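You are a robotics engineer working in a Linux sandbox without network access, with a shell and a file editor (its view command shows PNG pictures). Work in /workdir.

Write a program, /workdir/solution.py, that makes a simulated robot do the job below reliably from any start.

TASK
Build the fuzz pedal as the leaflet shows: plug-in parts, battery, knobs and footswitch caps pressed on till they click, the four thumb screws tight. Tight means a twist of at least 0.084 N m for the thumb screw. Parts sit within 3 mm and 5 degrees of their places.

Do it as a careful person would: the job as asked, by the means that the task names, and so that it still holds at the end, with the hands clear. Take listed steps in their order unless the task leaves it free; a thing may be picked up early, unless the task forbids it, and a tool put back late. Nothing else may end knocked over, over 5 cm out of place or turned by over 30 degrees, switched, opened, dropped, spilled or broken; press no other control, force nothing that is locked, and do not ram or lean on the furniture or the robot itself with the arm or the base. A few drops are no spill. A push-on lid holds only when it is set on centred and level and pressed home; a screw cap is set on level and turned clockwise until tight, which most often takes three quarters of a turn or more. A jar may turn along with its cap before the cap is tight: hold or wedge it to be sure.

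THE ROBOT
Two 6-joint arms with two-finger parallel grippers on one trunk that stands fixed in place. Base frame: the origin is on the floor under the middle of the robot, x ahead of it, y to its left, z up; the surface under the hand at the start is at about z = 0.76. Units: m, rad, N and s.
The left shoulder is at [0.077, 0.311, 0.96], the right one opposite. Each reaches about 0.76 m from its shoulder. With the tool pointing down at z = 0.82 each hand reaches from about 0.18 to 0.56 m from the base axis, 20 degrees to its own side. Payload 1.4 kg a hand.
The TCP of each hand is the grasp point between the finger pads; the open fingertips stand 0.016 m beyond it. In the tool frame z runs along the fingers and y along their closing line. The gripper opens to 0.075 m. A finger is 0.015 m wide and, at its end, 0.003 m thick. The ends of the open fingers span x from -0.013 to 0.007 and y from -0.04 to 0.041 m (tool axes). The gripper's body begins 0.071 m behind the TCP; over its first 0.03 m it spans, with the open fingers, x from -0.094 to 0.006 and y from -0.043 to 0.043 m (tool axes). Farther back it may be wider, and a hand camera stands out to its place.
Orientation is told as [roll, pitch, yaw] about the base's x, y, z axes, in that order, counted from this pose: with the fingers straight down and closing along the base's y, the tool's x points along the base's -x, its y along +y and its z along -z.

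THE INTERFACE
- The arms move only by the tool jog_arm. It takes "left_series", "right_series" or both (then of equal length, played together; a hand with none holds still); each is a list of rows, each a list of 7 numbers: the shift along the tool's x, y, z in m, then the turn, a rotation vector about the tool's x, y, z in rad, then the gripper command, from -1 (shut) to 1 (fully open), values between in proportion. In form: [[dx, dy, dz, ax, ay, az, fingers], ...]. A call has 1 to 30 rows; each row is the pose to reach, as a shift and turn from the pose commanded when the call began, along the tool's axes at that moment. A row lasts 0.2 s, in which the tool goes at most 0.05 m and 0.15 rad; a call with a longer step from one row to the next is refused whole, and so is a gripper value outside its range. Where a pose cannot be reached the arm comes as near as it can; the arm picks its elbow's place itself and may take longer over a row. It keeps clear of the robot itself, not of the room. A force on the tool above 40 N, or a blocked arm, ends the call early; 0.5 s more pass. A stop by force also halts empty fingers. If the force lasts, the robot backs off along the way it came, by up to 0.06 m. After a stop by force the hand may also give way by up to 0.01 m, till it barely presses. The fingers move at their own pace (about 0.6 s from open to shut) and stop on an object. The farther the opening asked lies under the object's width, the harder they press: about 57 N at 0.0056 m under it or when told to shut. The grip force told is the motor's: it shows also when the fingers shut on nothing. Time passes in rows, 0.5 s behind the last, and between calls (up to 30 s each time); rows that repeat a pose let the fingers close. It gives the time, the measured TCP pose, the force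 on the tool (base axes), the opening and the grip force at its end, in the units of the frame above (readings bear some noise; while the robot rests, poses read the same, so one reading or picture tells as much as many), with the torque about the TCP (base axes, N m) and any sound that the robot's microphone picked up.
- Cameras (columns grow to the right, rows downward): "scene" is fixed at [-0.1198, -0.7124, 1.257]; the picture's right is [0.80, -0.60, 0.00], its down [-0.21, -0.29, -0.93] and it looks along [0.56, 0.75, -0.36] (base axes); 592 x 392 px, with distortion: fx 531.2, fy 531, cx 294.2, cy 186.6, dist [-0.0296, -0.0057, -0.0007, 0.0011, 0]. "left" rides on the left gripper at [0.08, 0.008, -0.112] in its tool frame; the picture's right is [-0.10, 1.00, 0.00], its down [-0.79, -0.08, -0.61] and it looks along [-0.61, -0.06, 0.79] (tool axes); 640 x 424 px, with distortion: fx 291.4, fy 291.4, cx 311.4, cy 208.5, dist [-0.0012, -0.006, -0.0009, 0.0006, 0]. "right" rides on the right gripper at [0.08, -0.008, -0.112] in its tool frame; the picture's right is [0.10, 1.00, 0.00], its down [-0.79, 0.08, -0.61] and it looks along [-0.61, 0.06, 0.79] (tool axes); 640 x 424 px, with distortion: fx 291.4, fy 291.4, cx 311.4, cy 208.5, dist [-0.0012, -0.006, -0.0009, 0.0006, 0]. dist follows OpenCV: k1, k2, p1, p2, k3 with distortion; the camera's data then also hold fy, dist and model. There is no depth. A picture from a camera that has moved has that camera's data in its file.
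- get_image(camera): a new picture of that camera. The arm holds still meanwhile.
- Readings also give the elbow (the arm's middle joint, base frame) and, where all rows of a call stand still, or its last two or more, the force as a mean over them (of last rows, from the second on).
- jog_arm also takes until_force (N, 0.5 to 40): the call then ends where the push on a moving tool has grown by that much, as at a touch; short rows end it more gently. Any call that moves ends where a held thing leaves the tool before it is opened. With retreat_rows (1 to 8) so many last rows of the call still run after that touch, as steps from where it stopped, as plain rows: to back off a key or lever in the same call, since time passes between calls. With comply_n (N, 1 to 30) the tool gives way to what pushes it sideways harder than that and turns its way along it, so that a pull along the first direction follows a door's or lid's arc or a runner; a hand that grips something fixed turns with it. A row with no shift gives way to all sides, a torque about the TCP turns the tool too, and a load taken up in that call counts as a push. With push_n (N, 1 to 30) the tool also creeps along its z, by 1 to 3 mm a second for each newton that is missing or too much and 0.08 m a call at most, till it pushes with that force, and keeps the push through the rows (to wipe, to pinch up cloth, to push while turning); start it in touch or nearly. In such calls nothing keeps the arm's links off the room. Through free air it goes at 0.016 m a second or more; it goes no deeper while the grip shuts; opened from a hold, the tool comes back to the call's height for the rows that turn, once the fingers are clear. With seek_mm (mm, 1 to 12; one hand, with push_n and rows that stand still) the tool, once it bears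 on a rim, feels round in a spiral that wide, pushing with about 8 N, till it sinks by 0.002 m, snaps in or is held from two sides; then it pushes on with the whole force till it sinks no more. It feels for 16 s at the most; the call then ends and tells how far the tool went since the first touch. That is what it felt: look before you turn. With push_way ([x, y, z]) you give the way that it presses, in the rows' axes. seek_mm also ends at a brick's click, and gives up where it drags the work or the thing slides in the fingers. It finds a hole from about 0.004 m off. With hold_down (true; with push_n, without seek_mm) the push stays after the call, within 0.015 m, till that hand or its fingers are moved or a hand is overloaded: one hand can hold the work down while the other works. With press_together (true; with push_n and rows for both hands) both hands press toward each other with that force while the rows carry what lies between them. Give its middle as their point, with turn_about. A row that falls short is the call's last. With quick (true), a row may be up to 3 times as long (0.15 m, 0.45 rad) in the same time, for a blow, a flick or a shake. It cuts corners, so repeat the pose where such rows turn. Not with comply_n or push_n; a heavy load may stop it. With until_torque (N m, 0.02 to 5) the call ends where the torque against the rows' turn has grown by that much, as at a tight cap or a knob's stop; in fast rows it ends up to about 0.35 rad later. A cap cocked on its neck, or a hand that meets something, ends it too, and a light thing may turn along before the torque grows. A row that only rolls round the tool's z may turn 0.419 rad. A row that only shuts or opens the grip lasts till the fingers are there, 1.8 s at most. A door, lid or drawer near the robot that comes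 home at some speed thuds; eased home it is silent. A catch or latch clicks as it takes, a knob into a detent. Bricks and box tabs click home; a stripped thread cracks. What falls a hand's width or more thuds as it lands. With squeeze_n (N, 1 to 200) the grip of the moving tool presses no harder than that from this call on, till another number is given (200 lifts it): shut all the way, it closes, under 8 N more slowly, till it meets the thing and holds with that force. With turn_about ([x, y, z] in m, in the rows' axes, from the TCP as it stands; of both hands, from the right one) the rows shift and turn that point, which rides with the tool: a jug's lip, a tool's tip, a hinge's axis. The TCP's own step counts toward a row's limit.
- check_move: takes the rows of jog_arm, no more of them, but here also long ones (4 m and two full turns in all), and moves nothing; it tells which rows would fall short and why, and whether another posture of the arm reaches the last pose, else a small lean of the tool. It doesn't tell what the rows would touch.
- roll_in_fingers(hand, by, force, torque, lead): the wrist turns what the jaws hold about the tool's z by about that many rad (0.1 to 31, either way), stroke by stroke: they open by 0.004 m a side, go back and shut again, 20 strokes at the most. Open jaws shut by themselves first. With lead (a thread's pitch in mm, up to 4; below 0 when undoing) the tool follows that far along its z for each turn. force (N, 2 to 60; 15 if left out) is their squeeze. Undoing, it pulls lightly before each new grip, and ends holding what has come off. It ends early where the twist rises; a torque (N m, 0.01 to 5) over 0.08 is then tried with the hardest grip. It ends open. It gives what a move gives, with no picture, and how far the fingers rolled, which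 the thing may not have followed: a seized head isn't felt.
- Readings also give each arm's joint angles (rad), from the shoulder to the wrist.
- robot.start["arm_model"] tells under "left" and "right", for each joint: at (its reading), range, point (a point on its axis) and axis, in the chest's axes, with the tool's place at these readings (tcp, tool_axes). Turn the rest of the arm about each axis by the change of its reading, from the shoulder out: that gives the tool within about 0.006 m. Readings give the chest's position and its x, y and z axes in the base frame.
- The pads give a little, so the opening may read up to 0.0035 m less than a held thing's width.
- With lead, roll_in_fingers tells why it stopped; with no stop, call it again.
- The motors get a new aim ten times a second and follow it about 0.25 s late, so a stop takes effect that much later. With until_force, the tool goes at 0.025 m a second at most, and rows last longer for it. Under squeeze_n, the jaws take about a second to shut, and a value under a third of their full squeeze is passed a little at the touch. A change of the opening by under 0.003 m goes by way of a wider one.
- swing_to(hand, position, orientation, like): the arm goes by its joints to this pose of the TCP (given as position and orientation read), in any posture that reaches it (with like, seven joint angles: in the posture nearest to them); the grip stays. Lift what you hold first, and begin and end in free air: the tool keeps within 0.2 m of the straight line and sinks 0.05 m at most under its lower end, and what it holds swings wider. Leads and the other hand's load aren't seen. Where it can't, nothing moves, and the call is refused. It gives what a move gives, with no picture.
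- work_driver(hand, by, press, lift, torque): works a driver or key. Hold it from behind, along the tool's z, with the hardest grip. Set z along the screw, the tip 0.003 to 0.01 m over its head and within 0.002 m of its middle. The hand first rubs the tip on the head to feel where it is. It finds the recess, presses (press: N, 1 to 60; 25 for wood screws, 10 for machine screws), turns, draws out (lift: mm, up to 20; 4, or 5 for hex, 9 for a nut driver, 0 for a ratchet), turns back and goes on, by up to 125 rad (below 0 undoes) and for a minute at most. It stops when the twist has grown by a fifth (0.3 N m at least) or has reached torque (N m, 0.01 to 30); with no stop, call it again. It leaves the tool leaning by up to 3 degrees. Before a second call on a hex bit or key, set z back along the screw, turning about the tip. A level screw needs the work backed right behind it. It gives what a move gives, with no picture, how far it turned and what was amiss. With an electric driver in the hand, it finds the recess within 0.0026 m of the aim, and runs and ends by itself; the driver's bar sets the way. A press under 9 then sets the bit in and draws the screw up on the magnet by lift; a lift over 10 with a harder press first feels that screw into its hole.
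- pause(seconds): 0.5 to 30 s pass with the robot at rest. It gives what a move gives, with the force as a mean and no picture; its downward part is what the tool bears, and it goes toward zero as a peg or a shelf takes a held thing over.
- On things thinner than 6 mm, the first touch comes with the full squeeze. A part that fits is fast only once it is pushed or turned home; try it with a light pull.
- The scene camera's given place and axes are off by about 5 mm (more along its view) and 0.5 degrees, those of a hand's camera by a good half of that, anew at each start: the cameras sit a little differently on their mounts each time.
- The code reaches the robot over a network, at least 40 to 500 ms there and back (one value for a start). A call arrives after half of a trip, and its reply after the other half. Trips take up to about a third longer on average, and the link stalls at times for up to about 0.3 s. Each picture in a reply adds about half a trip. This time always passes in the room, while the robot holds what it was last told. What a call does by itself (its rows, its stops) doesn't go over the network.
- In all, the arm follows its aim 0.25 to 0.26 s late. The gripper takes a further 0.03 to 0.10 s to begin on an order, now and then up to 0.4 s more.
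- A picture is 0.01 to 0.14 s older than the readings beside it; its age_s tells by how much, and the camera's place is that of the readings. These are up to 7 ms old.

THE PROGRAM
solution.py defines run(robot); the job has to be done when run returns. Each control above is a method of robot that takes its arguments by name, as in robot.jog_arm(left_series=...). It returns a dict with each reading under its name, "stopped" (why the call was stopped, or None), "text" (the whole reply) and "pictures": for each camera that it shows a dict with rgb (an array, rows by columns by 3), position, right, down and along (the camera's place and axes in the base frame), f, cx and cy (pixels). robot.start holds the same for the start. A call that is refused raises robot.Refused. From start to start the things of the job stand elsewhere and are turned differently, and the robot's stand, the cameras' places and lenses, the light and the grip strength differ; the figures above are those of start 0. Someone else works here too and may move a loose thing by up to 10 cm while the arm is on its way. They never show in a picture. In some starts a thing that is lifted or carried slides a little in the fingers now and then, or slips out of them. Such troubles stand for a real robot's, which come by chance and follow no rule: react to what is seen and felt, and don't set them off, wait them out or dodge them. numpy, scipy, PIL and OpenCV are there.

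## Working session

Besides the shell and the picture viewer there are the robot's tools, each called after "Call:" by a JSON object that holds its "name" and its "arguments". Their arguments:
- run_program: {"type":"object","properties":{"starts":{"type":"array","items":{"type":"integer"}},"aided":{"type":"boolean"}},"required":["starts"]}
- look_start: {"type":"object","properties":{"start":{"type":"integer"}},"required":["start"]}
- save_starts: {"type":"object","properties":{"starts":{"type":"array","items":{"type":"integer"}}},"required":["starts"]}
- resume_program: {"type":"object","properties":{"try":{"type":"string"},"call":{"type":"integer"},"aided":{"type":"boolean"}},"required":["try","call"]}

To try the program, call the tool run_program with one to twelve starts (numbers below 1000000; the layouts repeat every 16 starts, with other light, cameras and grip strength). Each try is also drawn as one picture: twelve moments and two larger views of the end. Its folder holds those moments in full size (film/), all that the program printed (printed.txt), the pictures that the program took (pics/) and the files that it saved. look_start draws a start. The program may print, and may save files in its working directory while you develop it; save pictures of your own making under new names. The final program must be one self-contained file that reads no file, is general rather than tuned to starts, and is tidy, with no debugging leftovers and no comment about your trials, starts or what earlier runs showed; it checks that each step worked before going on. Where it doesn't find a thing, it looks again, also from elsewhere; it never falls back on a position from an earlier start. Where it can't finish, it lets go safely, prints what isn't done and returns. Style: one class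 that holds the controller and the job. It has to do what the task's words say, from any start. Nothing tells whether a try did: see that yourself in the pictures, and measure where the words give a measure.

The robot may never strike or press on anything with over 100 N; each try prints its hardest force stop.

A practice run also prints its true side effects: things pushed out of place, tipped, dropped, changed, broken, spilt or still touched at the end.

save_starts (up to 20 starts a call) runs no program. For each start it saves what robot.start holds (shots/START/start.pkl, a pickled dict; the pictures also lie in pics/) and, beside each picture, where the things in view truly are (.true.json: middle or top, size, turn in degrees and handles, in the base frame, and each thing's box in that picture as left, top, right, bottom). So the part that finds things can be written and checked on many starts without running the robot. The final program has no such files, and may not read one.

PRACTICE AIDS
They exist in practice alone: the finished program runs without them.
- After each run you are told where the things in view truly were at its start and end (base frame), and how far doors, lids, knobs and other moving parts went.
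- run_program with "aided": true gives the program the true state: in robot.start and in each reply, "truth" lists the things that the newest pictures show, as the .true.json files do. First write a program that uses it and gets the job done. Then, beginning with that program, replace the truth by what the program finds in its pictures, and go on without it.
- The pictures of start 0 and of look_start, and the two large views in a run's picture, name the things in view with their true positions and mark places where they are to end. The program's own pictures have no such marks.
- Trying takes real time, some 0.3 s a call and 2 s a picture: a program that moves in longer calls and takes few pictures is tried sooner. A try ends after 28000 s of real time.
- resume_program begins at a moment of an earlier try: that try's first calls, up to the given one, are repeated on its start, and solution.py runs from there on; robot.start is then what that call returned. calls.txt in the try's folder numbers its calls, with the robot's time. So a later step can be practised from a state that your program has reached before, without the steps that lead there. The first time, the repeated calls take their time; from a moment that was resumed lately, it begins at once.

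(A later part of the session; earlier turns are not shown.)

```bash
cd /workdir; awk '/===== tighten/{f=1} /===== install right knob/{f=0} f' runs/024_start1/log.txt | cut -c1-230 | head -150
```

```text
 411 ===== tighten right screw cpu 149
 416 0 SEE pedal s0.56 n261 u1.8 screw s0.58 n39 u2.4 z 1.1 moved [0.1 -0.5] -0.0 TRUE [0.299, -0.149, 0.804] yaw -102.0 tilt 0 PANEL [0.351, -0.085, 0.803] yaw -90.0 tilt 0
 417  turn 18 {'until_torque': 0.1} yaw -1.30 off [-1.2 0.2 -1.8] F [1.1 1.0 -2.2] Tz -0.01 w 12.1 grip 18.7  
 419 1 SEE pedal s0.59 n261 u1.4 screw s0.56 n39 u1.3 z 1.0 moved [0.2 0.1] 0.1 TRUE [0.299, -0.149, 0.804] yaw 110.0 tilt 0 PANEL [0.351, -0.085, 0.803] yaw -90.0 tilt 0
 420  turn 18 {'until_torque': 0.1} yaw -1.30 off [-1.2 0.4 0.2] F [1.8 1.4 0.1] Tz 0.02 w 11.7 grip 19.2  
 422 2 SEE pedal s0.61 n258 u1.1 screw s0.58 n39 u0.8 z 0.9 moved [-0.0 -0.6] 0.2 TRUE [0.299, -0.15, 0.804] yaw -37.0 tilt 0 PANEL [0.351, -0.085, 0.803] yaw -90.0 tilt 0
 423  turn 18 {'until_torque': 0.1} yaw -1.30 off [-1.4 1.0 0.1] F [2.6 1.7 0.3] Tz 0.05 w 11.7 grip 18.4  
 425 3 SEE pedal s0.60 n261 u0.3 screw s0.55 n39 u1.6 z 0.5 moved [0.1 0.2] 0.2 TRUE [0.299, -0.15, 0.803] yaw 178.0 tilt 0 PANEL [0.351, -0.085, 0.803] yaw -90.0 tilt 0
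 426  turn 18 {'until_torque': 0.1} yaw -1.29 off [-1.2 0.8 0.3] F [1.5 1.3 0.6] Tz 0.06 w 11.6 grip 18.0  
 428 4 SEE pedal s0.59 n253 u1.4 screw s0.62 n39 u2.1 z -0.6 moved [0.4 0.1] -0.3 TRUE [0.3, -0.15, 0.803] yaw 31.0 tilt 0 PANEL [0.351, -0.085, 0.803] yaw -90.0 tilt 0
 430  turn 18 {'until_torque': 0.1} yaw -1.29 off [-1.5 0.3 0.3] F [1.3 1.7 -0.3] Tz 0.07 w 11.9 grip 17.5  
 432 5 SEE pedal s0.59 n256 u1.4 screw s0.56 n39 u1.5 z -1.3 moved [0.2 0.4] 0.2 TRUE [0.3, -0.15, 0.803] yaw -116.0 tilt 0 PANEL [0.351, -0.085, 0.803] yaw -90.0 tilt 0
 434  turn 18 {'until_torque': 0.1} yaw -1.30 off [-0.7 -0.6 -0.0] F [2.5 1.5 -0.8] Tz 0.02 w 11.3 grip 18.4  
 436 6 SEE pedal s0.59 n266 u1.4 screw s0.61 n39 u2.1 z -1.3 moved [-0.0 -0.9] 0.3 TRUE [0.3, -0.15, 0.803] yaw 94.0 tilt 0 PANEL [0.351, -0.085, 0.803] yaw -90.0 tilt 0
 439  turn 18 {'until_torque': 0.1} yaw -1.30 off [-1.7 1.2 -0.4] F [2.5 1.7 0.0] Tz 0.08 w 11.6 grip 17.4  
 441 7 SEE pedal s0.60 n249 u1.0 screw s0.61 n39 u1.0 z -1.5 moved [0.1 0.1] 0.0 TRUE [0.3, -0.15, 0.802] yaw -53.0 tilt 0 PANEL [0.351, -0.086, 0.803] yaw -90.0 tilt 0
 443  turn 18 {'until_torque': 0.1} yaw -1.29 off [-1.4 1.0 -0.1] F [2.1 0.6 0.3] Tz 0.05 w 11.8 grip 18.2  
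 445 8 SEE pedal s0.62 n252 u0.8 screw s0.57 n39 u1.4 z -1.9 moved [-0.2 0.3] 0.1 TRUE [0.3, -0.15, 0.802] yaw 160.0 tilt 0 PANEL [0.351, -0.086, 0.803] yaw -90.0 tilt 0
 446  turn 18 {'until_torque': 0.1} yaw -1.30 off [-1.4 1.1 -0.3] F [1.2 1.1 0.1] Tz 0.04 w 11.8 grip 17.7  
 448 9 SEE pedal s0.63 n257 u0.9 screw s0.62 n39 u1.2 z -2.4 moved [0.6 -0.0] 0.1 TRUE [0.301, -0.15, 0.802] yaw 11.0 tilt 0 PANEL [0.351, -0.086, 0.803] yaw -89.0 tilt 0
 449  turn 18 {'until_torque': 0.1} yaw -1.29 off [-0.0 -0.7 -0.4] F [1.6 1.1 0.4] Tz 0.03 w 11.8 grip 18.0  
 451 10 SEE pedal s0.59 n255 u1.2 screw s0.64 n39 u1.8 z -3.4 moved [0.2 0.1] 0.4 TRUE [0.302, -0.151, 0.801] yaw -139.0 tilt 0 PANEL [0.352, -0.086, 0.803] yaw -89.0 tilt 0
 453  turn 18 {'until_torque': 0.1} yaw -1.29 off [-0.5 -0.2 -0.6] F [3.1 1.2 1.5] Tz 0.08 w 11.7 grip 18.1  
 455 11 SEE pedal s0.60 n253 u0.8 screw s0.70 n39 u1.3 z -3.9 moved [0.3 -0.6] -0.1 TRUE [0.302, -0.151, 0.801] yaw 73.0 tilt 0 PANEL [0.352, -0.086, 0.803] yaw -89.0 tilt 0
 457  turn 18 {'until_torque': 0.1} yaw -1.29 off [-0.1 -0.5 -0.5] F [2.6 1.0 -0.1] Tz 0.04 w 11.6 grip 18.4  
 459 12 SEE pedal s0.60 n250 u0.8 screw s0.59 n39 u0.9 z -4.2 moved [-0.0 0.3] 0.2 TRUE [0.302, -0.151, 0.801] yaw -67.0 tilt 0 PANEL [0.352, -0.086, 0.803] yaw -89.0 tilt 0
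 460   !! stopped in row 11 (right hand): the torque grew by the amount asked; the commanded pose is now the measured one stopped in row 11 (right hand): the torque grew by the amount asked; the commanded pose is now the measured 
 460  turn 18 {'until_torque': 0.1} yaw 0.94 off [-0.8 -0.5 0.2] F [0.4 1.4 0.3] Tz -0.01 w 11.7 grip 18.8  stopped in row 11 (right hand): the torque grew by the amount asked; the commanded pose is now the measured one
 462    more [0.0, -0.03]
 465 13 SEE pedal s0.59 n259 u1.5 screw s0.69 n39 u2.0 z -3.6 moved [-0.2 -0.6] 0.3 TRUE [0.302, -0.151, 0.801] yaw -76.0 tilt 0 PANEL [0.352, -0.086, 0.803] yaw -89.0 tilt 0
 468  turn 15 short yaw 0.96 off [-0.9 -0.3 0.2] F [-2.5 0.2 1.0] Tz 0.06 w 11.9 grip 11.3  
 470    more [0.06, 0.08]
 472 14 SEE pedal s0.60 n249 u0.8 screw s0.61 n39 u1.2 z -4.3 moved [0.2 0.7] -0.2 TRUE [0.302, -0.151, 0.801] yaw -76.0 tilt 0 PANEL [0.352, -0.086, 0.803] yaw -89.0 tilt 0
 473  turn 25 short yaw 0.96 off [-0.9 -1.2 0.1] F [-2.8 -1.8 1.3] Tz 0.12 w 11.4 grip 22.5  
 475    more [0.12, 0.08]
 477 end SEE pedal s0.61 n257 u1.1 screw s0.59 n39 u0.6 z -4.0 moved [0.0 -0.4] 0.0 TRUE [0.302, -0.151, 0.801] yaw -77.0 tilt 0 PANEL [0.352, -0.086, 0.803] yaw -89.0 tilt 0
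 478 ===== tighten right screw cpu 153
 482 0 SEE pedal s0.56 n252 u1.6 screw s0.64 n39 u1.6 z 0.9 moved [-0.4 -0.0] -0.3 TRUE [0.402, -0.021, 0.804] yaw 163.0 tilt 0 PANEL [0.352, -0.086, 0.803] yaw -89.0 tilt 0
 483  turn 15 {} yaw -1.30 off [0.1 -0.1 -0.1] F [3.0 1.8 -0.1] Tz 0.05 w 11.7 grip 11.7  
 485 1 SEE pedal s0.58 n249 u1.7 screw s0.62 n39 u1.1 z 1.1 moved [-0.3 -0.1] -0.3 TRUE [0.402, -0.021, 0.804] yaw 10.0 tilt 0 PANEL [0.352, -0.086, 0.803] yaw -89.0 tilt 0
 489  turn 15 {} yaw -1.30 off [0.1 -0.0 -0.9] F [3.7 2.7 0.1] Tz 0.08 w 12.0 grip 9.8  
 491 2 SEE pedal s0.58 n256 u0.9 screw s0.59 n39 u0.8 z 0.9 moved [0.3 -0.3] -0.2 TRUE [0.402, -0.021, 0.804] yaw -138.0 tilt 0 PANEL [0.352, -0.086, 0.803] yaw -89.0 tilt 0
 492  turn 15 {} yaw -1.30 off [-0.1 -0.0 0.1] F [3.8 2.9 -1.3] Tz 0.01 w 12.2 grip 10.2  
 494 3 SEE pedal s0.58 n251 u0.8 screw s0.59 n39 u1.8 z 0.3 moved [-0.2 -0.0] -0.1 TRUE [0.402, -0.021, 0.803] yaw 72.0 tilt 0 PANEL [0.352, -0.086, 0.803] yaw -89.0 tilt 0
 496  turn 15 {} yaw -1.30 off [-0.5 1.2 0.3] F [3.6 2.7 0.1] Tz 0.01 w 12.0 grip 11.2  
 498 4 SEE pedal s0.57 n250 u0.6 screw s0.58 n39 u0.9 z 0.5 moved [-0.2 -0.2] 0.0 TRUE [0.403, -0.021, 0.803] yaw -75.0 tilt 0 PANEL [0.352, -0.086, 0.803] yaw -89.0 tilt 0
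 499  turn 15 {} yaw -1.30 off [0.8 0.5 -0.1] F [4.1 2.1 -0.6] Tz 0.04 w 11.7 grip 9.9  
 501 5 SEE pedal s0.58 n257 u0.6 screw s0.70 n39 u1.1 z -0.0 moved [0.6 -0.2] -0.3 TRUE [0.403, -0.021, 0.803] yaw 135.0 tilt 0 PANEL [0.352, -0.086, 0.803] yaw -89.0 tilt 0
 503  turn 15 {} yaw -1.30 off [-0.3 0.7 0.6] F [2.8 2.9 0.4] Tz 0.04 w 12.1 grip 11.0  
 505 6 SEE pedal s0.58 n249 u0.4 screw s0.65 n39 u1.2 z -0.7 moved [-0.4 0.1] 0.2 TRUE [0.403, -0.021, 0.803] yaw -17.0 tilt 0 PANEL [0.352, -0.086, 0.803] yaw -89.0 tilt 0
 507  turn 15 {} yaw -1.30 off [0.8 0.0 0.3] F [1.7 1.9 -0.6] Tz 0.06 w 12.0 grip 10.1  
 509 7 SEE pedal s0.57 n247 u0.7 screw s0.68 n39 u1.1 z -0.9 moved [0.1 -0.0] -0.2 TRUE [0.403, -0.021, 0.802] yaw -166.0 tilt 0 PANEL [0.352, -0.086, 0.803] yaw -89.0 tilt 0
 511  turn 15 {} yaw -1.30 off [-1.1 1.2 -0.6] F [3.2 3.5 -0.5] Tz 0.03 w 11.9 grip 10.7  
 513 8 SEE pedal s0.58 n251 u1.3 screw s0.67 n39 u1.4 z -1.6 moved [-0.1 -0.2] 0.3 TRUE [0.403, -0.021, 0.802] yaw 46.0 tilt 0 PANEL [0.352, -0.086, 0.803] yaw -89.0 tilt 0
 514  turn 15 {} yaw -1.30 off [-0.4 0.9 0.3] F [3.1 2.4 0.1] Tz 0.07 w 11.9 grip 10.6  
 516 9 SEE pedal s0.58 n256 u0.6 screw s0.70 n39 u0.7 z -1.6 moved [0.3 0.1] -0.0 TRUE [0.403, -0.021, 0.802] yaw -103.0 tilt 0 PANEL [0.352, -0.086, 0.803] yaw -89.0 tilt 0
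 518  turn 15 {} yaw -1.30 off [0.3 -0.4 -0.5] F [-0.1 0.3 -1.8] Tz 0.05 w 12.0 grip 9.9  
 520 10 SEE pedal s0.57 n255 u0.6 screw s0.70 n39 u0.6 z -1.8 moved [0.0 0.3] -0.4 TRUE [0.403, -0.022, 0.801] yaw 105.0 tilt 0 PANEL [0.352, -0.086, 0.803] yaw -89.0 tilt 0
 521  turn 15 {} yaw -1.30 off [-0.4 0.5 -0.1] F [3.2 3.1 -0.4] Tz 0.03 w 11.9 grip 9.6  
 523 11 SEE pedal s0.57 n249 u1.2 screw s0.70 n39 u1.3 z -2.1 moved [-0.0 -0.2] -0.0 TRUE [0.403, -0.022, 0.801] yaw -45.0 tilt 0 PANEL [0.352, -0.086, 0.803] yaw -89.0 tilt 0
 526  turn 15 {} yaw -1.30 off [0.1 0.4 -1.6] F [2.9 2.0 -1.5] Tz 0.06 w 12.0 grip 10.8  
 528 12 SEE pedal s0.57 n256 u0.5 screw s0.68 n39 u1.0 z -2.3 moved [0.1 0.0] -0.0 TRUE [0.403, -0.022, 0.801] yaw -162.0 tilt 0 PANEL [0.353, -0.086, 0.803] yaw -90.0 tilt 0
 529  turn 15 {} yaw -1.29 off [0.1 0.3 -0.1] F [3.5 3.0 -0.3] Tz 0.07 w 12.0 grip 10.4  
 531 13 SEE pedal s0.57 n251 u0.4 screw s0.71 n39 u1.1 z -2.6 moved [0.1 -0.2] 0.0 TRUE [0.403, -0.022, 0.801] yaw -165.0 tilt 0 PANEL [0.352, -0.087, 0.803] yaw -90.0 tilt 0
 533  turn 15 {} yaw -1.29 off [2.2 -0.9 -0.1] F [3.2 2.5 0.8] Tz 0.09 w 12.0 grip 11.5  
 535 14 SEE pedal s0.59 n248 u0.8 screw s0.70 n39 u0.6 z -2.5 moved [-0.1 -0.3] 0.1 TRUE [0.403, -0.022, 0.801] yaw -167.0 tilt 0 PANEL [0.352, -0.087, 0.803] yaw -90.0 tilt 0
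 537  turn 15 {} yaw -1.29 off [1.4 -0.2 -0.7] F [3.8 3.3 -0.1] Tz 0.03 w 12.0 grip 10.7  
 539 15 SEE pedal s0.58 n252 u1.0 screw s0.66 n39 u0.7 z -2.8 moved [0.1 0.4] 0.1 TRUE [0.403, -0.022, 0.801] yaw -168.0 tilt 0 PANEL [0.352, -0.087, 0.803] yaw -90.0 tilt 0
 540  turn 15 {} yaw -1.30 off [0.1 0.3 -0.1] F [5.0 2.6 0.4] Tz 0.01 w 11.9 grip 10.7  
 542 16 SEE pedal s0.59 n249 u0.4 screw s0.64 n39 u0.4 z -2.7 moved [0.0 -0.1] -0.3 TRUE [0.403, -0.022, 0.801] yaw -170.0 tilt 0 PANEL [0.353, -0.087, 0.803] yaw -90.0 tilt 0
 543  turn 15 {} yaw -1.30 off [-0.2 0.3 -0.4] F [4.7 3.7 -1.3] Tz 0.05 w 11.8 grip 10.7  
 545 17 SEE pedal s0.59 n249 u0.6 screw s0.66 n39 u0.4 z -2.7 moved [-0.2 -0.4] 0.1 TRUE [0.404, -0.022, 0.801] yaw -171.0 tilt 0 PANEL [0.353, -0.087, 0.803] yaw -90.0 tilt 0
 547  turn 15 {} yaw -1.30 off [0.3 1.0 -0.6] F [3.5 2.1 -0.3] Tz 0.07 w 11.6 grip 9.6  
 549 18 SEE pedal s0.57 n253 u0.5 screw s0.69 n39 u0.5 z -3.0 moved [0.4 -0.2] 0.1 TRUE [0.404, -0.022, 0.801] yaw -172.0 tilt 0 PANEL [0.353, -0.087, 0.803] yaw -90.0 tilt 0
 550  turn 15 {} yaw -1.30 off [0.7 0.2 -0.5] F [3.3 3.0 0.2] Tz 0.07 w 11.8 grip 10.2  
 552 19 SEE pedal s0.59 n250 u0.7 screw s0.62 n39 u0.5 z -3.0 moved [0.0 0.6] 0.0 TRUE [0.404, -0.022, 0.801] yaw -173.0 tilt 0 PANEL [0.352, -0.087, 0.803] yaw -90.0 tilt 0
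 553  turn 15 {} yaw -1.30 off [0.3 -0.0 -0.7] F [1.2 1.4 -0.6] Tz 0.06 w 12.0 grip 10.1  
 555 20 SEE pedal s0.58 n252 u0.4 screw s0.67 n39 u1.1 z -2.9 moved [-0.3 -0.1] 0.0 TRUE [0.404, -0.022, 0.801] yaw -174.0 tilt 0 PANEL [0.353, -0.087, 0.803] yaw -90.0 tilt 0
 556  turn 15 {} yaw -1.30 off [1.4 -0.4 -0.3] F [3.2 2.8 -0.2] Tz 0.07 w 11.7 grip 10.2  
 558 21 SEE pedal s0.58 n248 u0.6 screw s0.70 n39 u0.8 z -2.8 moved [-0.1 0.0] -0.1 TRUE [0.404, -0.022, 0.801] yaw -175.0 tilt 0 PANEL [0.352, -0.087, 0.803] yaw -90.0 tilt 0
 560  turn 15 short yaw 0.96 off [-0.1 0.5 -0.1] F [-3.4 -3.7 0.0] Tz 0.07 w 12.0 grip 11.5  
 562    more [0.1, 0.1]
 564 22 SEE pedal s0.59 n247 u0.4 screw s0.68 n39 u0.7 z -2.9 moved [-0.2 -0.2] 0.0 TRUE [0.403, -0.022, 0.801] yaw -175.0 tilt 0 PANEL [0.352, -0.087, 0.803] yaw -90.0 tilt 0
 567  turn 25 short yaw 0.97 off [0.2 0.1 -0.5] F [-3.8 -3.6 2.5] Tz 0.15 w 11.9 grip 21.9  
 569    more [0.1, 0.12]
 571 end SEE pedal s0.59 n253 u0.4 screw s0.65 n39 u0.6 z -2.9 moved [0.0 0.2] 0.0 TRUE [0.403, -0.022, 0.801] yaw 174.0 tilt 0 PANEL [0.352, -0.087, 0.803] yaw -90.0 tilt 0
 573 ===== tighten right screw cpu 157
 577 0 SEE pedal s0.56 n119 u1.8 screw s0.71 n38 u1.4 z 0.8 moved [-0.3 -0.1] 0.2 TRUE [0.404, -0.151, 0.804] yaw -169.0 tilt 0 PANEL [0.352, -0.087, 0.803] yaw -90.0 tilt 0
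 578  turn 35 {'until_torque': 0.1} yaw -1.30 off [0.7 -0.5 -0.9] F [3.7 1.3 0.4] Tz 0.05 w 11.4 grip 31.8  
 580 1 SEE pedal s0.57 n131 u1.3 screw s0.75 n38 u1.0 z 1.1 moved [0.5 -0.0] -0.3 TRUE [0.404, -0.151, 0.804] yaw 43.0 tilt 0 PANEL [0.352, -0.087, 0.803] yaw -90.0 tilt 0
 581  turn 35 {'until_torque': 0.1} yaw -1.30 off [1.4 -0.2 -0.1] F [3.4 1.3 0.2] Tz 0.04 w 11.2 grip 31.9  
 583 2 SEE pedal s0.55 n121 u2.0 screw s0.70 n38 u1.1 z 0.6 moved [-0.2 0.3] 0.5 TRUE [0.405, -0.15, 0.804] yaw -105.0 tilt 0 PANEL [0.353, -0.086, 0.803] yaw -89.0 tilt 0
 585  turn 35 {'until_torque': 0.1} yaw -1.30 off [0.6 -0.6 -0.5] F [3.9 1.5 -0.6] Tz -0.01 w 11.7 grip 32.6  
 587 3 SEE pedal s0.54 n134 u0.7 screw s0.73 n38 u1.0 z 0.6 moved [0.2 -0.4] -0.3 TRUE [0.405, -0.15, 0.803] yaw 109.0 tilt 0 PANEL [0.353, -0.086, 0.803] yaw -89.0 tilt 0
 589   !! stopped in row 10 (right hand): the torque grew by the amount asked; the commanded pose is now the measured one stopped in row 10 (right hand): the torque grew by the amount asked; the commanded pose is now the measured 
 589  turn 35 {'until_torque': 0.1} yaw 1.27 off [1.2 1.4 0.8] F [2.8 2.5 0.8] Tz -0.03 w 11.7 grip 32.5  stopped in row 10 (right hand): the torque grew by the amount asked; the commanded pose is now the measured one
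 591    more [-0.05, -0.1]
 594 4 SEE pedal s0.56 n120 u2.0 screw s0.72 n38 u0.7 z 0.2 moved [-0.2 0.8] 0.3 TRUE [0.405, -0.15, 0.803] yaw 108.0 tilt 0 PANEL [0.353, -0.086, 0.803] yaw -89.0 tilt 0
 596  turn 35 {'until_torque': 0.1} yaw -1.30 off [0.6 -1.0 -0.4] F [3.5 0.1 0.3] Tz 0.03 w 11.6 grip 32.8  
 598 5 SEE pedal s0.52 n143 u1.3 screw s0.75 n38 u1.4 z 0.5 moved [0.2 -1.3] -0.5 TRUE [0.404, -0.151, 0.803] yaw -40.0 tilt 0 PANEL [0.353, -0.086, 0.803] yaw -89.0 tilt 0
 600  turn 35 {'until_torque': 0.1} yaw -1.29 off [0.6 0.6 -0.4] F [3.0 0.8 -0.3] Tz 0.05 w 11.5 grip 32.7  
 602 6 SEE pedal s0.53 n131 u1.2 screw s0.69 n38 u1.1 z 0.4 moved [0.1 -0.1] -0.1 TRUE [0.405, -0.151, 0.803] yaw 174.0 tilt 0 PANEL [0.353, -0.087, 0.803] yaw -89.0 tilt 0
 604  turn 35 {'until_torque': 0.1} yaw -1.30 off [1.0 1.1 0.3] F [2.7 2.5 0.4] Tz 0.06 w 11.4 grip 32.0  
 606 7 SEE pedal s0.52 n130 u1.1 screw s0.73 n38 u1.3 z -0.3 moved [-0.0 0.1] 0.5 TRUE [0.405, -0.151, 0.803] yaw 27.0 tilt 0 PANEL [0.353, -0.087, 0.803] yaw -89.0 tilt 0
 608  turn 35 {'until_torque': 0.1} yaw -1.29 off [0.6 -0.3 0.4] F [2.8 1.9 0.4] Tz 0.04 w 11.7 grip 32.6  
 610 8 SEE pedal s0.52 n138 u0.9 screw s0.77 n38 u0.9 z -0.5 moved [-0.0 0.1] -0.5 TRUE [0.405, -0.151, 0.802] yaw -122.0 tilt 0 PANEL [0.353, -0.087, 0.803] yaw -89.0 tilt 0
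 613   !! stopped in row 12 (right hand): the torque grew by the amount asked; the commanded pose is now the measured one stopped in row 12 (right hand): the torque grew by the amount asked; the commanded pose is now the measured 
 613  turn 35 {'until_torque': 0.1} yaw 0.83 off [0.5 0.3 -1.2] F [2.8 1.8 2.5] Tz -0.06 w 11.4 grip 32.2  stopped in row 12 (right hand): the torque grew by the amount asked; the commanded pose is now the measured one
 615    more [-0.05, -0.07]
 618 9 SEE pedal s0.51 n138 u0.9 screw s0.71 n38 u1.8 z -0.1 moved [-0.5 -0.5] -0.7 TRUE [0.404, -0.151, 0.802] yaw -148.0 tilt 0 PANEL [0.352, -0.087, 0.803] yaw -90.0 tilt 0
 620  turn 20 short yaw 0.95 off [0.7 0.8 0.4] F [-2.4 -2.8 0.5] Tz 0.07 w 12.0 grip 18.0  
 622    more [0.03, 0.03]
 624 10 SEE pedal s0.52 n134 u0.7 screw s0.72 n38 u1.3 z -0.2 moved [-0.3 0.2] -0.1 TRUE [0.403, -0.152, 0.802] yaw -165.0 tilt 0 PANEL [0.352, -0.087, 0.803] yaw -90.0 tilt 0
 628  turn 35 short yaw 0.95 off [1.0 0.6 -0.7] F [-2.8 -0.8 0.7] Tz -0.01 w 11.6 grip 32.3  
 630    more [0.06, 0.08]
 632 11 SEE pedal s0.52 n132 u0.5 screw s0.75 n38 u0.5 z -0.3 moved [-0.2 0.3] -0.3 TRUE [0.403, -0.152, 0.802] yaw 176.0 tilt 0 PANEL [0.352, -0.087, 0.803] yaw -90.0 tilt 0
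 633  turn 60 short yaw 0.95 off [0.7 0.4 1.2] F [-3.5 -0.5 0.6] Tz 0.06 w 11.2 grip 51.3  
 635    more [0.03, 0.05]
 637 end SEE pedal s0.53 n134 u0.7 screw s0.69 n38 u0.6 z -0.2 moved [-0.2 0.1] -0.2 TRUE [0.402, -0.152, 0.802] yaw 155.0 tilt 0 PANEL [0.351, -0.087, 0.803] yaw -90.0 tilt 0
 639 ===== tighten right screw cpu 160
 643 0 SEE pedal s0.65 n105 u1.5 screw s0.66 n38 u2.0 z 0.4 moved [0.1 0.2] 0.2 TRUE [0.301, -0.022, 0.804] yaw -72.0 tilt 0 PANEL [0.351, -0.087, 0.803] yaw -90.0 tilt 0
 644  turn 22 {} yaw -1.29 off [1.1 -1.8 -0.6] F [3.4 2.7 -0.5] Tz 0.04 w 11.8 grip 20.8  
 646 1 SEE pedal s0.66 n104 u1.5 screw s0.69 n38 u1.2 z 0.6 moved [-0.2 -0.4] 0.1 TRUE [0.301, -0.022, 0.804] yaw 141.0 tilt 0 PANEL [0.351, -0.087, 0.803] yaw -90.0 tilt 0
 648  turn 22 {} yaw -1.29 off [0.6 -0.9 0.2] F [2.3 2.5 0.5] Tz 0.04 w 11.6 grip 18.7  
 650 2 SEE pedal s0.62 n105 u1.2 screw s0.72 n38 u1.0 z 0.4 moved [-0.4 0.5] 0.1 TRUE [0.301, -0.022, 0.804] yaw -8.0 tilt 0 PANEL [0.351, -0.087, 0.803] yaw -90.0 tilt 0
 652  turn 22 {} yaw -1.29 off [1.6 -1.1 0.7] F [3.6 3.4 0.6] Tz 0.04 w 11.6 grip 19.8  
 654 3 SEE pedal s0.68 n100 u1.3 screw s0.70 n38 u1.5 z -0.4 moved [-0.1 0.5] -0.2 TRUE [0.301, -0.022, 0.803] yaw -157.0 tilt 0 PANEL [0.351, -0.087, 0.803] yaw -90.0 tilt 0
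 656  turn 22 {} yaw -1.29 off [1.2 -1.8 0.1] F [3.7 2.8 -0.5] Tz 0.03 w 11.7 grip 19.9  
 658 4 SEE pedal s0.69 n97 u1.1 screw s0.68 n38 u0.6 z -0.4 moved [0.2 0.0] 0.2 TRUE [0.301, -0.022, 0.803] yaw 52.0 tilt 0 PANEL [0.351, -0.087, 0.803] yaw -90.0 tilt 0
 660  turn 22 {} yaw -1.29 off [1.1 -1.8 -0.6] F [2.6 2.3 -0.1] Tz 0.07 w 11.9 grip 19.5  
 662 5 SEE pedal s0.64 n103 u0.8 screw s0.74 n38 u1.0 z -0.9 moved [-0.4 0.2] 0.2 TRUE [0.301, -0.022, 0.803] yaw -98.0 tilt 0 PANEL [0.351, -0.087, 0.803] yaw -90.0 tilt 0
 664  turn 22 {} yaw -1.28 off [2.0 -2.4 -0.6] F [1.8 2.7 -0.2] Tz 0.05 w 11.5 grip 19.6  
 666 6 SEE pedal s0.68 n99 u1.1 screw s0.72 n38 u0.9 z -1.2 moved [-0.1 -0.3] 0.0 TRUE [0.3, -0.022, 0.803] yaw 113.0 tilt 0 PANEL [0.351, -0.087, 0.803] yaw -90.0 tilt 0
 668  turn 22 {} yaw -1.29 off [1.4 -1.7 0.0] F [2.3 2.0 -0.1] Tz 0.07 w 11.8 grip 20.0  
 670 7 SEE pedal s0.63 n103 u1.5 screw s0.73 n38 u1.0 z -1.3 moved [-0.2 0.6] 0.0 TRUE [0.3, -0.022, 0.802] yaw -36.0 tilt 0 PANEL [0.351, -0.087, 0.803] yaw -90.0 tilt 0
 672  turn 22 {} yaw -1.29 off [2.2 -1.8 -0.3] F [1.4 0.2 -1.3] Tz 0.04 w 11.8 grip 19.1  
 674 8 SEE pedal s0.60 n99 u1.1 screw s0.78 n38 u0.8 z -1.5 moved [0.4 -0.2] -0.2 TRUE [0.301, -0.022, 0.802] yaw 173.0 tilt 0 PANEL [0.351, -0.087, 0.803] yaw -91.0 tilt 0
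 676  turn 22 {} yaw -1.30 off [1.2 -1.7 0.2] F [2.2 1.5 0.4] Tz 0.04 w 11.9 grip 20.4  
 678 9 SEE pedal s0.62 n100 u1.4 screw s0.77 n38 u1.1 z -1.9 moved [-0.2 0.2] 0.0 TRUE [0.301, -0.022, 0.802] yaw 23.0 tilt 0 PANEL [0.351, -0.087, 0.803] yaw -90.0 tilt 0
 680  turn 22 {} yaw -1.29 off [1.0 -1.4 -0.4] F [2.0 1.1 0.3] Tz 0.07 w 11.8 grip 19.9  
 682 10 SEE pedal s0.65 n102 u1.4 screw s0.72 n38 u1.0 z -2.0 moved [-0.1 0.3] -0.1 TRUE [0.301, -0.022, 0.801] yaw -126.0 tilt 0 PANEL [0.351, -0.087, 0.803] yaw -90.0 tilt 0
 684  turn 22 {} yaw -1.29 off [1.5 -2.0 -0.0] F [2.7 1.8 0.3] Tz 0.04 w 11.9 grip 20.1  
 686 11 SEE pedal s0.63 n101 u0.9 screw s0.81 n38 u1.0 z -2.1 moved [0.0 0.3] 0.0 TRUE [0.3, -0.022, 0.801] yaw 83.0 tilt 0 PANEL [0.351, -0.087, 0.803] yaw -90.0 tilt 0
 688  turn 22 {} yaw -1.28 off [2.3 -1.1 -0.3] F [1.8 1.3 -1.1] Tz 0.16 w 11.6 grip 20.0  
 690    more [0.08, 0.11]
 692 12 SEE pedal s0.64 n103 u1.5 screw s0.73 n39 u0.8 z -2.4 moved [-0.2 0.8] -0.8 TRUE [0.301, -0.02, 0.801] yaw -59.0 tilt 0 PANEL [0.351, -0.086, 0.803] yaw -91.0 tilt 0
 693  turn 20 short yaw 0.96 off [0.1 -1.6 1.0] F [-2.7 -2.4 0.6] Tz 0.07 w 11.6 grip 17.2  
 695    more [0.12, 0.07]
 697 13 SEE pedal s0.58 n101 u1.5 screw s0.75 n38 u0.5 z -2.5 moved [-0.3 -0.3] 0.2 TRUE [0.301, -0.021, 0.801] yaw -59.0 tilt 0 PANEL [0.35, -0.086, 0.803] yaw -91.0 tilt 0
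 699  turn 35 short yaw 0.96 off [0.2 0.1 0.6] F [-2.0 -3.3 1.8] Tz 0.09 w 11.6 grip 30.0  
```

```bash
cd /workdir; cat > dev/an24.py <<'E'
import re,sys
for d in sys.argv[1:]:
    print('#####',d)
    cur=None
    out=[]
    for l in open(d+'/log.txt'):
        if '=====' in l:
            if cur: print(' '.join(out))
            cur='tighten' in l; out=[]; last=None; lastturn=None
            continue
        if not cur: continue
        if 'Setback' in l: out.append('\n   '+l.strip()+'\n')
        m=re.search(r'SEE .* z (\S+) moved .*TRUE \[(\S+), (\S+), (\S+)\] yaw (\S+) tilt (\S+) PANEL .* yaw (\S+) tilt',l)
        if m:
            y=float(m[5])-float(m[7])
            if last is None: out.append(f'@{m[2]},{m[3]} z{m[1]}/{m[4][-2:]} tilt{m[6]}:')
            else: out.append(f'{lastturn}>{(last-y+20)%360-20:.0f}°z{m[1]}/{m[4][-1:]}p{float(m[7])+90:.0f} |')
            last=y
        m=re.search(r' turn (\d+) (.*) yaw (\S+) off .* Tz (\S+) w (\S+) grip (\S+)(.*)',l)
        if m: lastturn=f"{m[1]}{'s' if 'short' in m[2] else 'u' if 'until' in m[2] else ''}{'!' if 'stopped' in m[7] else ''} T{float(m[4])*100:.0f}"+(' CRACK' if 'crack' in l else '')
        m=re.search(r'more \[(\S+), (\S+)\]',l)
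        if m: lastturn+=f',{float(m[1])*100:.0f},{float(m[2])*100:.0f}'
E
python3 dev/an24.py runs/024_start{1,2,4,6,8,11}; grep -il crack runs/024_start*/log.txt
```

```text
##### runs/024_start1
@0.299,-0.149 z1.1/04 tilt0: 18u T-1>148°z1.0/4p0 | 18u T2>147°z0.9/4p0 | 18u T5>145°z0.5/3p0 | 18u T6>147°z-0.6/3p0 | 18u T7>147°z-1.3/3p0 | 18u T2>150°z-1.3/3p0 | 18u T8>147°z-1.5/2p0 | 18u T5>147°z-1.9/2p0 | 18u T4>150°z-2.4/2p1 | 18u T3>150°z-3.4/1p1 | 18u T8>148°z-3.9/1p1 | 18u T4>140°z-4.2/1p1 | 18u! T-1,0,-3>9°z-3.6/1p1 | 15s T6,6,8>0°z-4.3/1p1 | 25s T12,12,8>1°z-4.0/1p1 |
@0.402,-0.021 z0.9/04 tilt0: 15 T5>153°z1.1/4p1 | 15 T8>148°z0.9/4p1 | 15 T1>150°z0.3/3p1 | 15 T1>147°z0.5/3p1 | 15 T4>150°z-0.0/3p1 | 15 T4>152°z-0.7/3p1 | 15 T6>149°z-0.9/2p1 | 15 T3>148°z-1.6/2p1 | 15 T7>149°z-1.6/2p1 | 15 T5>152°z-1.8/1p1 | 15 T3>150°z-2.1/1p1 | 15 T6>116°z-2.3/1p0 | 15 T7>3°z-2.6/1p0 | 15 T9>2°z-2.5/1p0 | 15 T3>1°z-2.8/1p0 | 15 T1>2°z-2.7/1p0 | 15 T5>1°z-2.7/1p0 | 15 T7>1°z-3.0/1p0 | 15 T7>1°z-3.0/1p0 | 15 T6>1°z-2.9/1p0 | 15 T7>1°z-2.8/1p0 | 15s T7,10,10>0°z-2.9/1p0 | 25s T15,10,12>11°z-2.9/1p0 |
@0.404,-0.151 z0.8/04 tilt0: 35u T5>148°z1.1/4p0 | 35u T4>149°z0.6/4p1 | 35u T-1>146°z0.6/3p1 | 35u! T-3,-5,-10>1°z0.2/3p1 | 35u T3>148°z0.5/3p1 | 35u T5>146°z0.4/3p1 | 35u T6>147°z-0.3/3p1 | 35u T4>149°z-0.5/2p1 | 35u! T-6,-5,-7>25°z-0.1/2p0 | 20s T7,3,3>17°z-0.2/2p0 | 35s T-1,6,8>19°z-0.3/2p0 | 60s T6,3,5>21°z-0.2/2p0 |
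@0.301,-0.022 z0.4/04 tilt0: 22 T4>147°z0.6/4p0 | 22 T4>149°z0.4/4p0 | 22 T4>149°z-0.4/3p0 | 22 T3>151°z-0.4/3p0 | 22 T7>150°z-0.9/3p0 | 22 T5>149°z-1.2/3p0 | 22 T7>149°z-1.3/2p0 | 22 T4>150°z-1.5/2p-1 | 22 T4>151°z-1.9/2p0 | 22 T7>149°z-2.0/1p0 | 22 T4>151°z-2.1/1p0 | 22 T16,8,11>141°z-2.4/1p-1 | 20s T7,12,7>0°z-2.5/1p-1 | 35s T9,14,12>1°z-2.3/1p-1 | 60s T23,17,15>18°z-2.1/1p-1 |
##### runs/024_start2
@0.312,-0.148 z0.3/04 tilt0: 12 T1>148°z0.7/4p0 | 12 T6>146°z0.6/4p0 | 12 T4>149°z0.5/3p0 | 12 T4>149°z0.2/3p0 | 12 T6>151°z0.6/3p0 | 12 T3>148°z0.7/3p0 | 12 T3>148°z0.7/2p0 | 12 T1>150°z0.6/2p0 | 12 T6>149°z-0.1/2p0 | 12 T4>149°z-1.1/1p0 | 12 T2>149°z-1.5/1p0 | 12 T5>124°z-1.0/1p0 | 12 T7>7°z-0.9/1p-1 | 12 T4>3°z-1.1/1p0 | 12 T6>1°z-1.1/1p-1 | 12 T6>2°z-1.2/1p-1 | 12 T7>4°z-1.7/1p-1 | 12 T11,9,6>0°z-2.1/1p-1 | 12 T10>2°z-1.8/1p-1 | 12 T11,6,9>3°z-1.4/1p-1 | 12 T6>14°z-1.4/1p-1 | 15s T6,7,7>0°z-1.3/1p-1 | 25s T13,12,8>0°z-1.4/1p-1 |
@0.414,-0.024 z1.3/04 tilt0: 25u T5>151°z1.3/4p-1 | 25u T6>148°z1.2/4p-1 | 25u T6>150°z0.9/3p-1 | 25u T6>151°z0.6/3p-1 | 25u T5>146°z0.4/3p-2 | 25u T4>148°z0.1/3p-2 | 25u T1>148°z-0.2/2p-2 | 25u T2>150°z-0.6/2p-2 | 25u! T-6,-2,-4>29°z-0.9/2p-2 | 15s T1,2,6>18°z-1.1/2p-2 | 25s T3,0,2>20°z-1.1/2p-2 |
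@0.412,-0.153 z0.9/04 tilt0: 18 T4>147°z1.5/4p-2 | 18 T0>147°z1.6/4p-2 | 18 T6>149°z1.4/3p-2 | 18 T5>148°z1.3/3p-2 | 18 T-1>151°z1.1/3p-2 | 18 T4>149°z1.0/3p-2 | 18 T8>149°z0.5/2p-2 | 18 T6>150°z0.2/2p-2 | 18 T8>150°z-0.0/2p-2 | 18 T3>150°z-0.3/1p-1 | 18 T6>151°z-0.4/1p-1 | 18 T4>125°z-0.7/1p-1 | 18 T4>4°z-1.1/1p-1 | 18 T7>2°z-0.9/1p-1 | 18 T12,10,9>13°z-0.9/1p-2 | 18 T6>0°z-0.9/1p-2 | 18 T10>1°z-1.0/1p-2 | 18 T10>0°z-1.0/1p-2 | 18 T10>0°z-1.2/1p-2 | 18 T8>1°z-1.2/1p-2 | 18 T8>0°z-1.1/1p-2 | 20s T6,7,8>0°z-1.0/1p-2 | 35s T11,7,8>4°z-1.0/1p-2 | 60s T21,16,12>18°z-1.1/1p-2 |
@0.315,-0.021 z-0.3/04 tilt0: 50u! T-6,-9,-10>26°z0.1/4p-2 | 50u T19,15,14>137°z-0.1/4p-11 | 20s T4,3,5>21°z0.1/4p-11 | 35s T2,3,2>21°z0.2/4p-11 | 60s T4,4,6>21°z0.4/4p-11 |
##### runs/024_start4
@0.308,-0.147 z2.2/04 tilt0: 12 T2>148°z3.0/4p-1 | 12 T7>151°z2.9/4p0 | 12 T5>148°z2.7/3p0 | 12 T7>150°z2.5/3p0 | 12 T5>147°z1.9/3p0 | 12 T5>150°z1.5/3p0 | 12 T3>150°z1.1/2p0 | 12 T4>148°z0.8/2p0 | 12 T5>148°z0.5/2p0 | 12 T5>149°z0.3/1p0 | 12 T3>148°z0.1/1p0 | 12 T13,12,10>126°z-0.2/1p0 | 15s T6,4,7>1°z-0.3/1p0 | 25s T10,10,9>16°z-0.8/1p0 |
@0.412,-0.021 z0.5/04 tilt0: 25u T-2>148°z0.5/4p0 | 25u! T-6,-7,-7>45°z0.3/4p0 | 25u T3>151°z0.2/4p0 | 25u T0>150°z-0.2/3p0 | 25u T5>148°z-0.5/3p0 | 25u T7>149°z-0.8/3p0 | 25u T6>151°z-1.0/3p0 | 25u T6>150°z-1.7/2p0 | 25u T7>148°z-2.0/2p-1 | 25u T6>151°z-2.2/2p-1 | 25u T6>149°z-2.3/1p-1 | 25u T7>149°z-2.6/1p-1 | 25u! T-10,0,-3>83°z-2.5/1p-1 | 15s T10,10,9>0°z-2.4/1p-1 | 25s T12,7,6>2°z-2.5/1p-1 |
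@0.413,-0.15 z1.1/04 tilt0: 18 T5>147°z0.9/4p-1 | 18 T5>150°z0.6/4p-1 | 18 T5>149°z0.1/3p-1 | 18 T4>149°z-0.1/3p-1 | 18 T4>149°z-0.3/3p-1 | 18 T8>149°z-0.7/3p-1 | 18 T8>152°z-1.2/2p0 | 18 T4>152°z-1.4/2p0 | 18 T7>151°z-1.8/2p0 | 18 T3>148°z-1.7/1p0 | 18 T3>151°z-2.2/1p1 | 18 T14,12,3>139°z-2.5/1p1 | 20s T11,11,13>1°z-2.6/1p1 | 35s T14,11,10>5°z-2.9/1p0 | 60s T28,18,13>19°z-2.9/1p0 |
@0.314,-0.02 z0.6/04 tilt0: 50u! T-5,-6,-7>17°z0.8/4p0 | 50u! T-5,-3,-5>89°z0.5/4p0 | 50u! T-2,-4,-6>94°z0.0/4p0 | 50u! T-5,-7,-7>8°z-0.1/4p0 | 50u! T-1,-6,-9>103°z-0.4/4p0 | 20s T5,6,4>19°z-0.6/4p0 | 35s T5,8,2>18°z-0.9/4p0 | 60s T8,4,6>19°z-0.6/4p0 |
##### runs/024_start6
@0.31,-0.148 z0.9/04 tilt0: 12 T7>153°z1.3/4p1 | 12 T5>147°z1.2/4p1 | 12 T3>150°z1.0/3p1 | 12 T3>150°z0.4/3p1 | 12 T2>148°z0.4/3p1 | 12 T2>147°z0.3/3p1 | 12 T5>145°z0.2/2p0 | 12 T5>148°z-0.0/2p1 | 12 T4>145°z-0.4/2p0 | 12 T3>148°z-0.7/1p0 | 12 T2>148°z-1.1/1p0 | 12 T6>136°z-1.3/1p0 | 12 T7>6°z-1.3/1p0 | 12 T11,8,12>2°z-1.6/1p0 | 12 T8>2°z-1.5/1p0 | 12 T9>2°z-2.2/1p0 | 12 T6>1°z-1.9/1p0 | 12 T7>2°z-1.7/1p0 | 12 T10>1°z-1.7/1p0 | 12 T8>2°z-1.9/1p0 | 12 T9>1°z-2.0/1p0 | 15s T6,7,7>0°z-2.2/1p0 | 25s T12,11,11>9°z-2.1/1p0 |
@0.409,-0.02 z1.0/04 tilt0: 25u T4>148°z1.1/4p-1 | 25u T6>149°z1.0/4p-1 | 25u T5>149°z0.7/3p-1 | 25u T5>151°z0.5/3p-1 | 25u T6>148°z0.2/3p-2 | 25u T7>151°z-0.2/3p-2 | 25u T2>150°z-0.8/2p-3 | 25u T7>150°z-1.2/2p-3 | 25u T10>150°z-1.4/2p-3 | 25u T6>151°z-1.8/1p-3 | 25u T3>148°z-2.0/1p-4 | 25u T12,11,11>137°z-2.3/1p-5 | 25u! T-7,-7,-6>0°z-2.5/1p-5 | 15s T8,8,14>1°z-2.6/1p-5 | 25s T16,9,9>0°z-2.8/1p-5 |
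@0.409,-0.152 z1.4/04 tilt0: 18 T1>149°z1.2/4p-5 | 18 T5>148°z1.0/4p-5 | 18 T2>148°z1.0/3p-4 | 18 T1>145°z0.2/3p-4 | 18 T1>143°z0.1/3p-4 | 18 T4>146°z0.1/3p-4 | 18 T0>147°z-0.4/2p-4 | 18 T3>148°z-0.4/2p-4 | 18 T3>147°z-0.6/2p-4 | 18 T4>146°z-0.9/2p-4 | 18 T4>146°z-1.0/1p-4 | 18 T6>141°z-1.8/1p-5 | 18 T8>35°z-2.1/1p-5 | 18 T9>1°z-2.1/1p-5 | 18 T10>1°z-2.3/1p-5 | 18 T10>2°z-2.6/1p-5 | 18 T5>0°z-2.2/1p-5 | 18 T12,11,10>2°z-2.5/1p-5 | 18 T6>0°z-2.3/1p-5 | 18 T10>1°z-2.4/1p-5 | 18 T5>0°z-2.5/1p-5 | 20s T15,10,13>0°z-2.2/1p-5 | 35s T19,13,14>2°z-2.7/1p-5 | 60s T21,17,12>12°z-2.6/1p-7 |
@0.32,-0.014 z-1.2/04 tilt0: 50u! T-5,-3,-6>19°z0.3/4p-7 | 50u! T-3,-2,-6>85°z1.0/4p-7 | 50u! T-1,-9,-3>2°z1.0/4p-7 | 50u! T-5,-5,-6>18°z0.8/4p-8 | 50u! T-3,-4,-6>36°z0.6/4p-8 | 20s T2,4,5>19°z0.4/4p-8 | 35s T5,4,4>19°z0.3/4p-8 | 60s T3,4,6>19°z0.0/4p-9 |
##### runs/024_start8
@0.319,-0.155 z0.6/04 tilt0: 12 T6>144°z0.4/4p0 | 12 T4>149°z1.0/4p0 | 12 T5>147°z0.6/3p0 | 12 T2>149°z0.4/3p0 | 12 T4>149°z0.5/3p0 | 12 T4>150°z0.1/3p0 | 12 T3>151°z-0.2/2p0 | 12 T6>149°z-1.3/2p0 | 12 T9>150°z-1.9/2p0 | 12 T5>151°z-1.9/1p0 | 12 T3>150°z-2.1/1p0 | 12 T8>120°z-2.2/1p-1 | 12 T5>6°z-2.4/1p-1 | 12 T4>2°z-2.0/1p-1 | 12 T5>1°z-2.1/1p-1 | 12 T6>1°z-2.6/1p-1 | 12 T4>2°z-2.6/1p-1 | 12 T5>0°z-2.5/1p-1 | 12 T5>1°z-2.3/1p-1 | 12 T4>0°z-2.4/1p-2 | 12 T5>1°z-3.1/1p-2 | 15s T9,9,6>0°z-2.8/1p-2 | 25s T8,10,10>3°z-2.8/1p-2 |
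@0.42,-0.028 z0.8/04 tilt0: 25u T6>149°z1.0/4p-2 | 25u T7>151°z1.5/4p-2 | 25u T1>149°z1.3/4p-2 | 25u T7>149°z1.2/3p-2 | 25u T7>148°z0.7/3p-2 | 25u T5>149°z0.3/3p-2 | 25u T5>148°z0.1/2p-2 | 25u T1>148°z-0.1/2p-2 | 25u T5>146°z-0.3/2p-2 | 25u T2>144°z-0.6/2p-3 | 25u T3>149°z-1.0/1p-2 | 25u T9>147°z-1.2/1p-3 | 25u! T-7,-3,0>8°z-1.3/1p-3 | 15s T8,4,5>1°z-1.5/1p-3 | 25s T13,12,12>9°z-1.7/1p-3 |
@0.418,-0.157 z2.1/04 tilt0: 18 T5>148°z2.2/4p-3 | 18 T1>145°z2.3/4p-3 | 18 T2>146°z2.2/4p-3 | 18 T6>147°z1.9/3p-3 | 18 T9>150°z1.7/3p-3 | 18 T7>148°z1.4/3p-3 | 18 T9>151°z1.2/2p-2 | 18 T7>151°z0.9/2p-2 | 18 T3>148°z0.6/2p-2 | 18 T7>150°z0.1/1p-2 | 18 T5>150°z0.1/1p-2 | 18 T9>144°z-0.3/1p-2 | 18 T13,10,9>2°z-0.3/1p-2 | 20s T7,7,6>0°z-0.4/1p-2 | 35s T18,10,15>15°z-0.4/1p-2 | 60s T21,15,13>12°z-0.6/1p-2 |
@0.323,-0.024 z-0.7/04 tilt0: 50u T4>148°z-0.9/4p-2 | 50u! T-6,-5,-5>4°z-1.1/4p-2 | 50u T7>148°z-1.4/4p-3 | 50u! T-8,-11,-9>43°z-1.7/4p-3 | 50u! T-8,-7,-2>3°z-1.8/4p-3 | 20s T5,9,11>19°z-2.1/4p-3 | 35s T6,6,6>22°z-2.3/4p-3 | 60s T4,4,7>19°z-2.4/4p-4 |
##### runs/024_start11
@0.304,-0.157 z0.3/04 tilt0: 18u T2>149°z0.6/4p-1 | 18u T8>149°z0.2/4p-1 | 18u T7>150°z-0.1/3p-1 | 18u T6>149°z-0.3/3p-1 | 18u T5>150°z-0.6/3p-1 | 18u T5>151°z-1.0/3p-1 | 18u T7>149°z-1.2/2p-1 | 18u T3>150°z-1.6/2p-1 | 18u T5>150°z-1.8/2p-1 | 18u T6>150°z-2.1/1p-1 | 18u T5>150°z-2.5/1p-1 | 18u! T-6,-3,-8>131°z-2.9/1p-1 | 15s T9,10,8>0°z-2.9/1p-1 | 25s T13,15,11>8°z-3.0/1p-1 |
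@0.407,-0.031 z1.6/04 tilt0: 15 T8>148°z1.5/4p-1 | 15 T3>150°z1.4/4p-1 | 15 T4>149°z1.1/3p-1 | 15 T7>149°z1.1/3p-2 | 15 T4>149°z0.9/3p-2 | 15 T6>148°z0.9/3p-2 | 15 T2>150°z0.8/2p-2 | 15 T7>148°z0.5/2p-2 | 15 T4>148°z-0.2/2p-2 | 15 T6>148°z-0.1/1p-2 | 15 T5>147°z-0.4/1p-2 | 15 T7>122°z-0.8/1p-2 | 15 T11,8,11>5°z-1.0/1p-2 | 15 T13,7,9>2°z-1.1/1p-2 | 15s T5,8,10>1°z-1.3/1p-2 | 25s T15,9,7>14°z-1.4/1p-2 |
@0.405,-0.161 z0.4/04 tilt0: 35u T1>148°z0.9/4p-2 | 35u T2>147°z0.8/4p-2 | 35u T4>146°z0.5/3p-2 | 35u T6>148°z0.1/3p-2 | 35u T4>149°z-0.4/3p-2 | 35u T4>148°z-0.6/3p-3 | 35u T8>149°z-1.0/2p-3 | 35u T4>149°z-1.5/2p-3 | 35u T5>148°z-1.9/2p-3 | 35u T7>151°z-2.3/1p-3 | 35u T5>151°z-2.6/1p-3 | 35u T12,8,15>149°z-2.7/1p-4 | 35u T18,16,13>20°z-2.7/1p-4 | 20s T12,8,10>0°z-2.9/1p-5 | 35s T14,17,14>1°z-2.9/1p-5 | 60s T20,16,16>8°z-3.0/1p-6 |
@0.31,-0.027 z-0.1/04 tilt0: 22 T7>147°z-0.5/4p-6 | 22 T2>146°z-0.7/4p-6 | 22 T3>147°z-1.1/3p-6 | 22 T4>148°z-1.7/3p-6 | 22 T5>149°z-2.2/3p-6 | 22 T6>148°z-2.4/3p-7 | 22 T9>149°z-2.7/2p-7 | 22 T7>149°z-3.3/2p-7 | 22 T2>150°z-3.8/2p-7 | 22 T5>149°z-4.0/1p-7 | 22 T8>150°z-4.6/1p-7 | 22 T13,8,12>147°z-5.0/1p-7 | 20s T9,5,6>1°z-5.0/1p-7 | 35s T17,17,15>17°z-5.1/1p-7 | 60s T19,19,17>9°z-5.0/1p-9 |
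```

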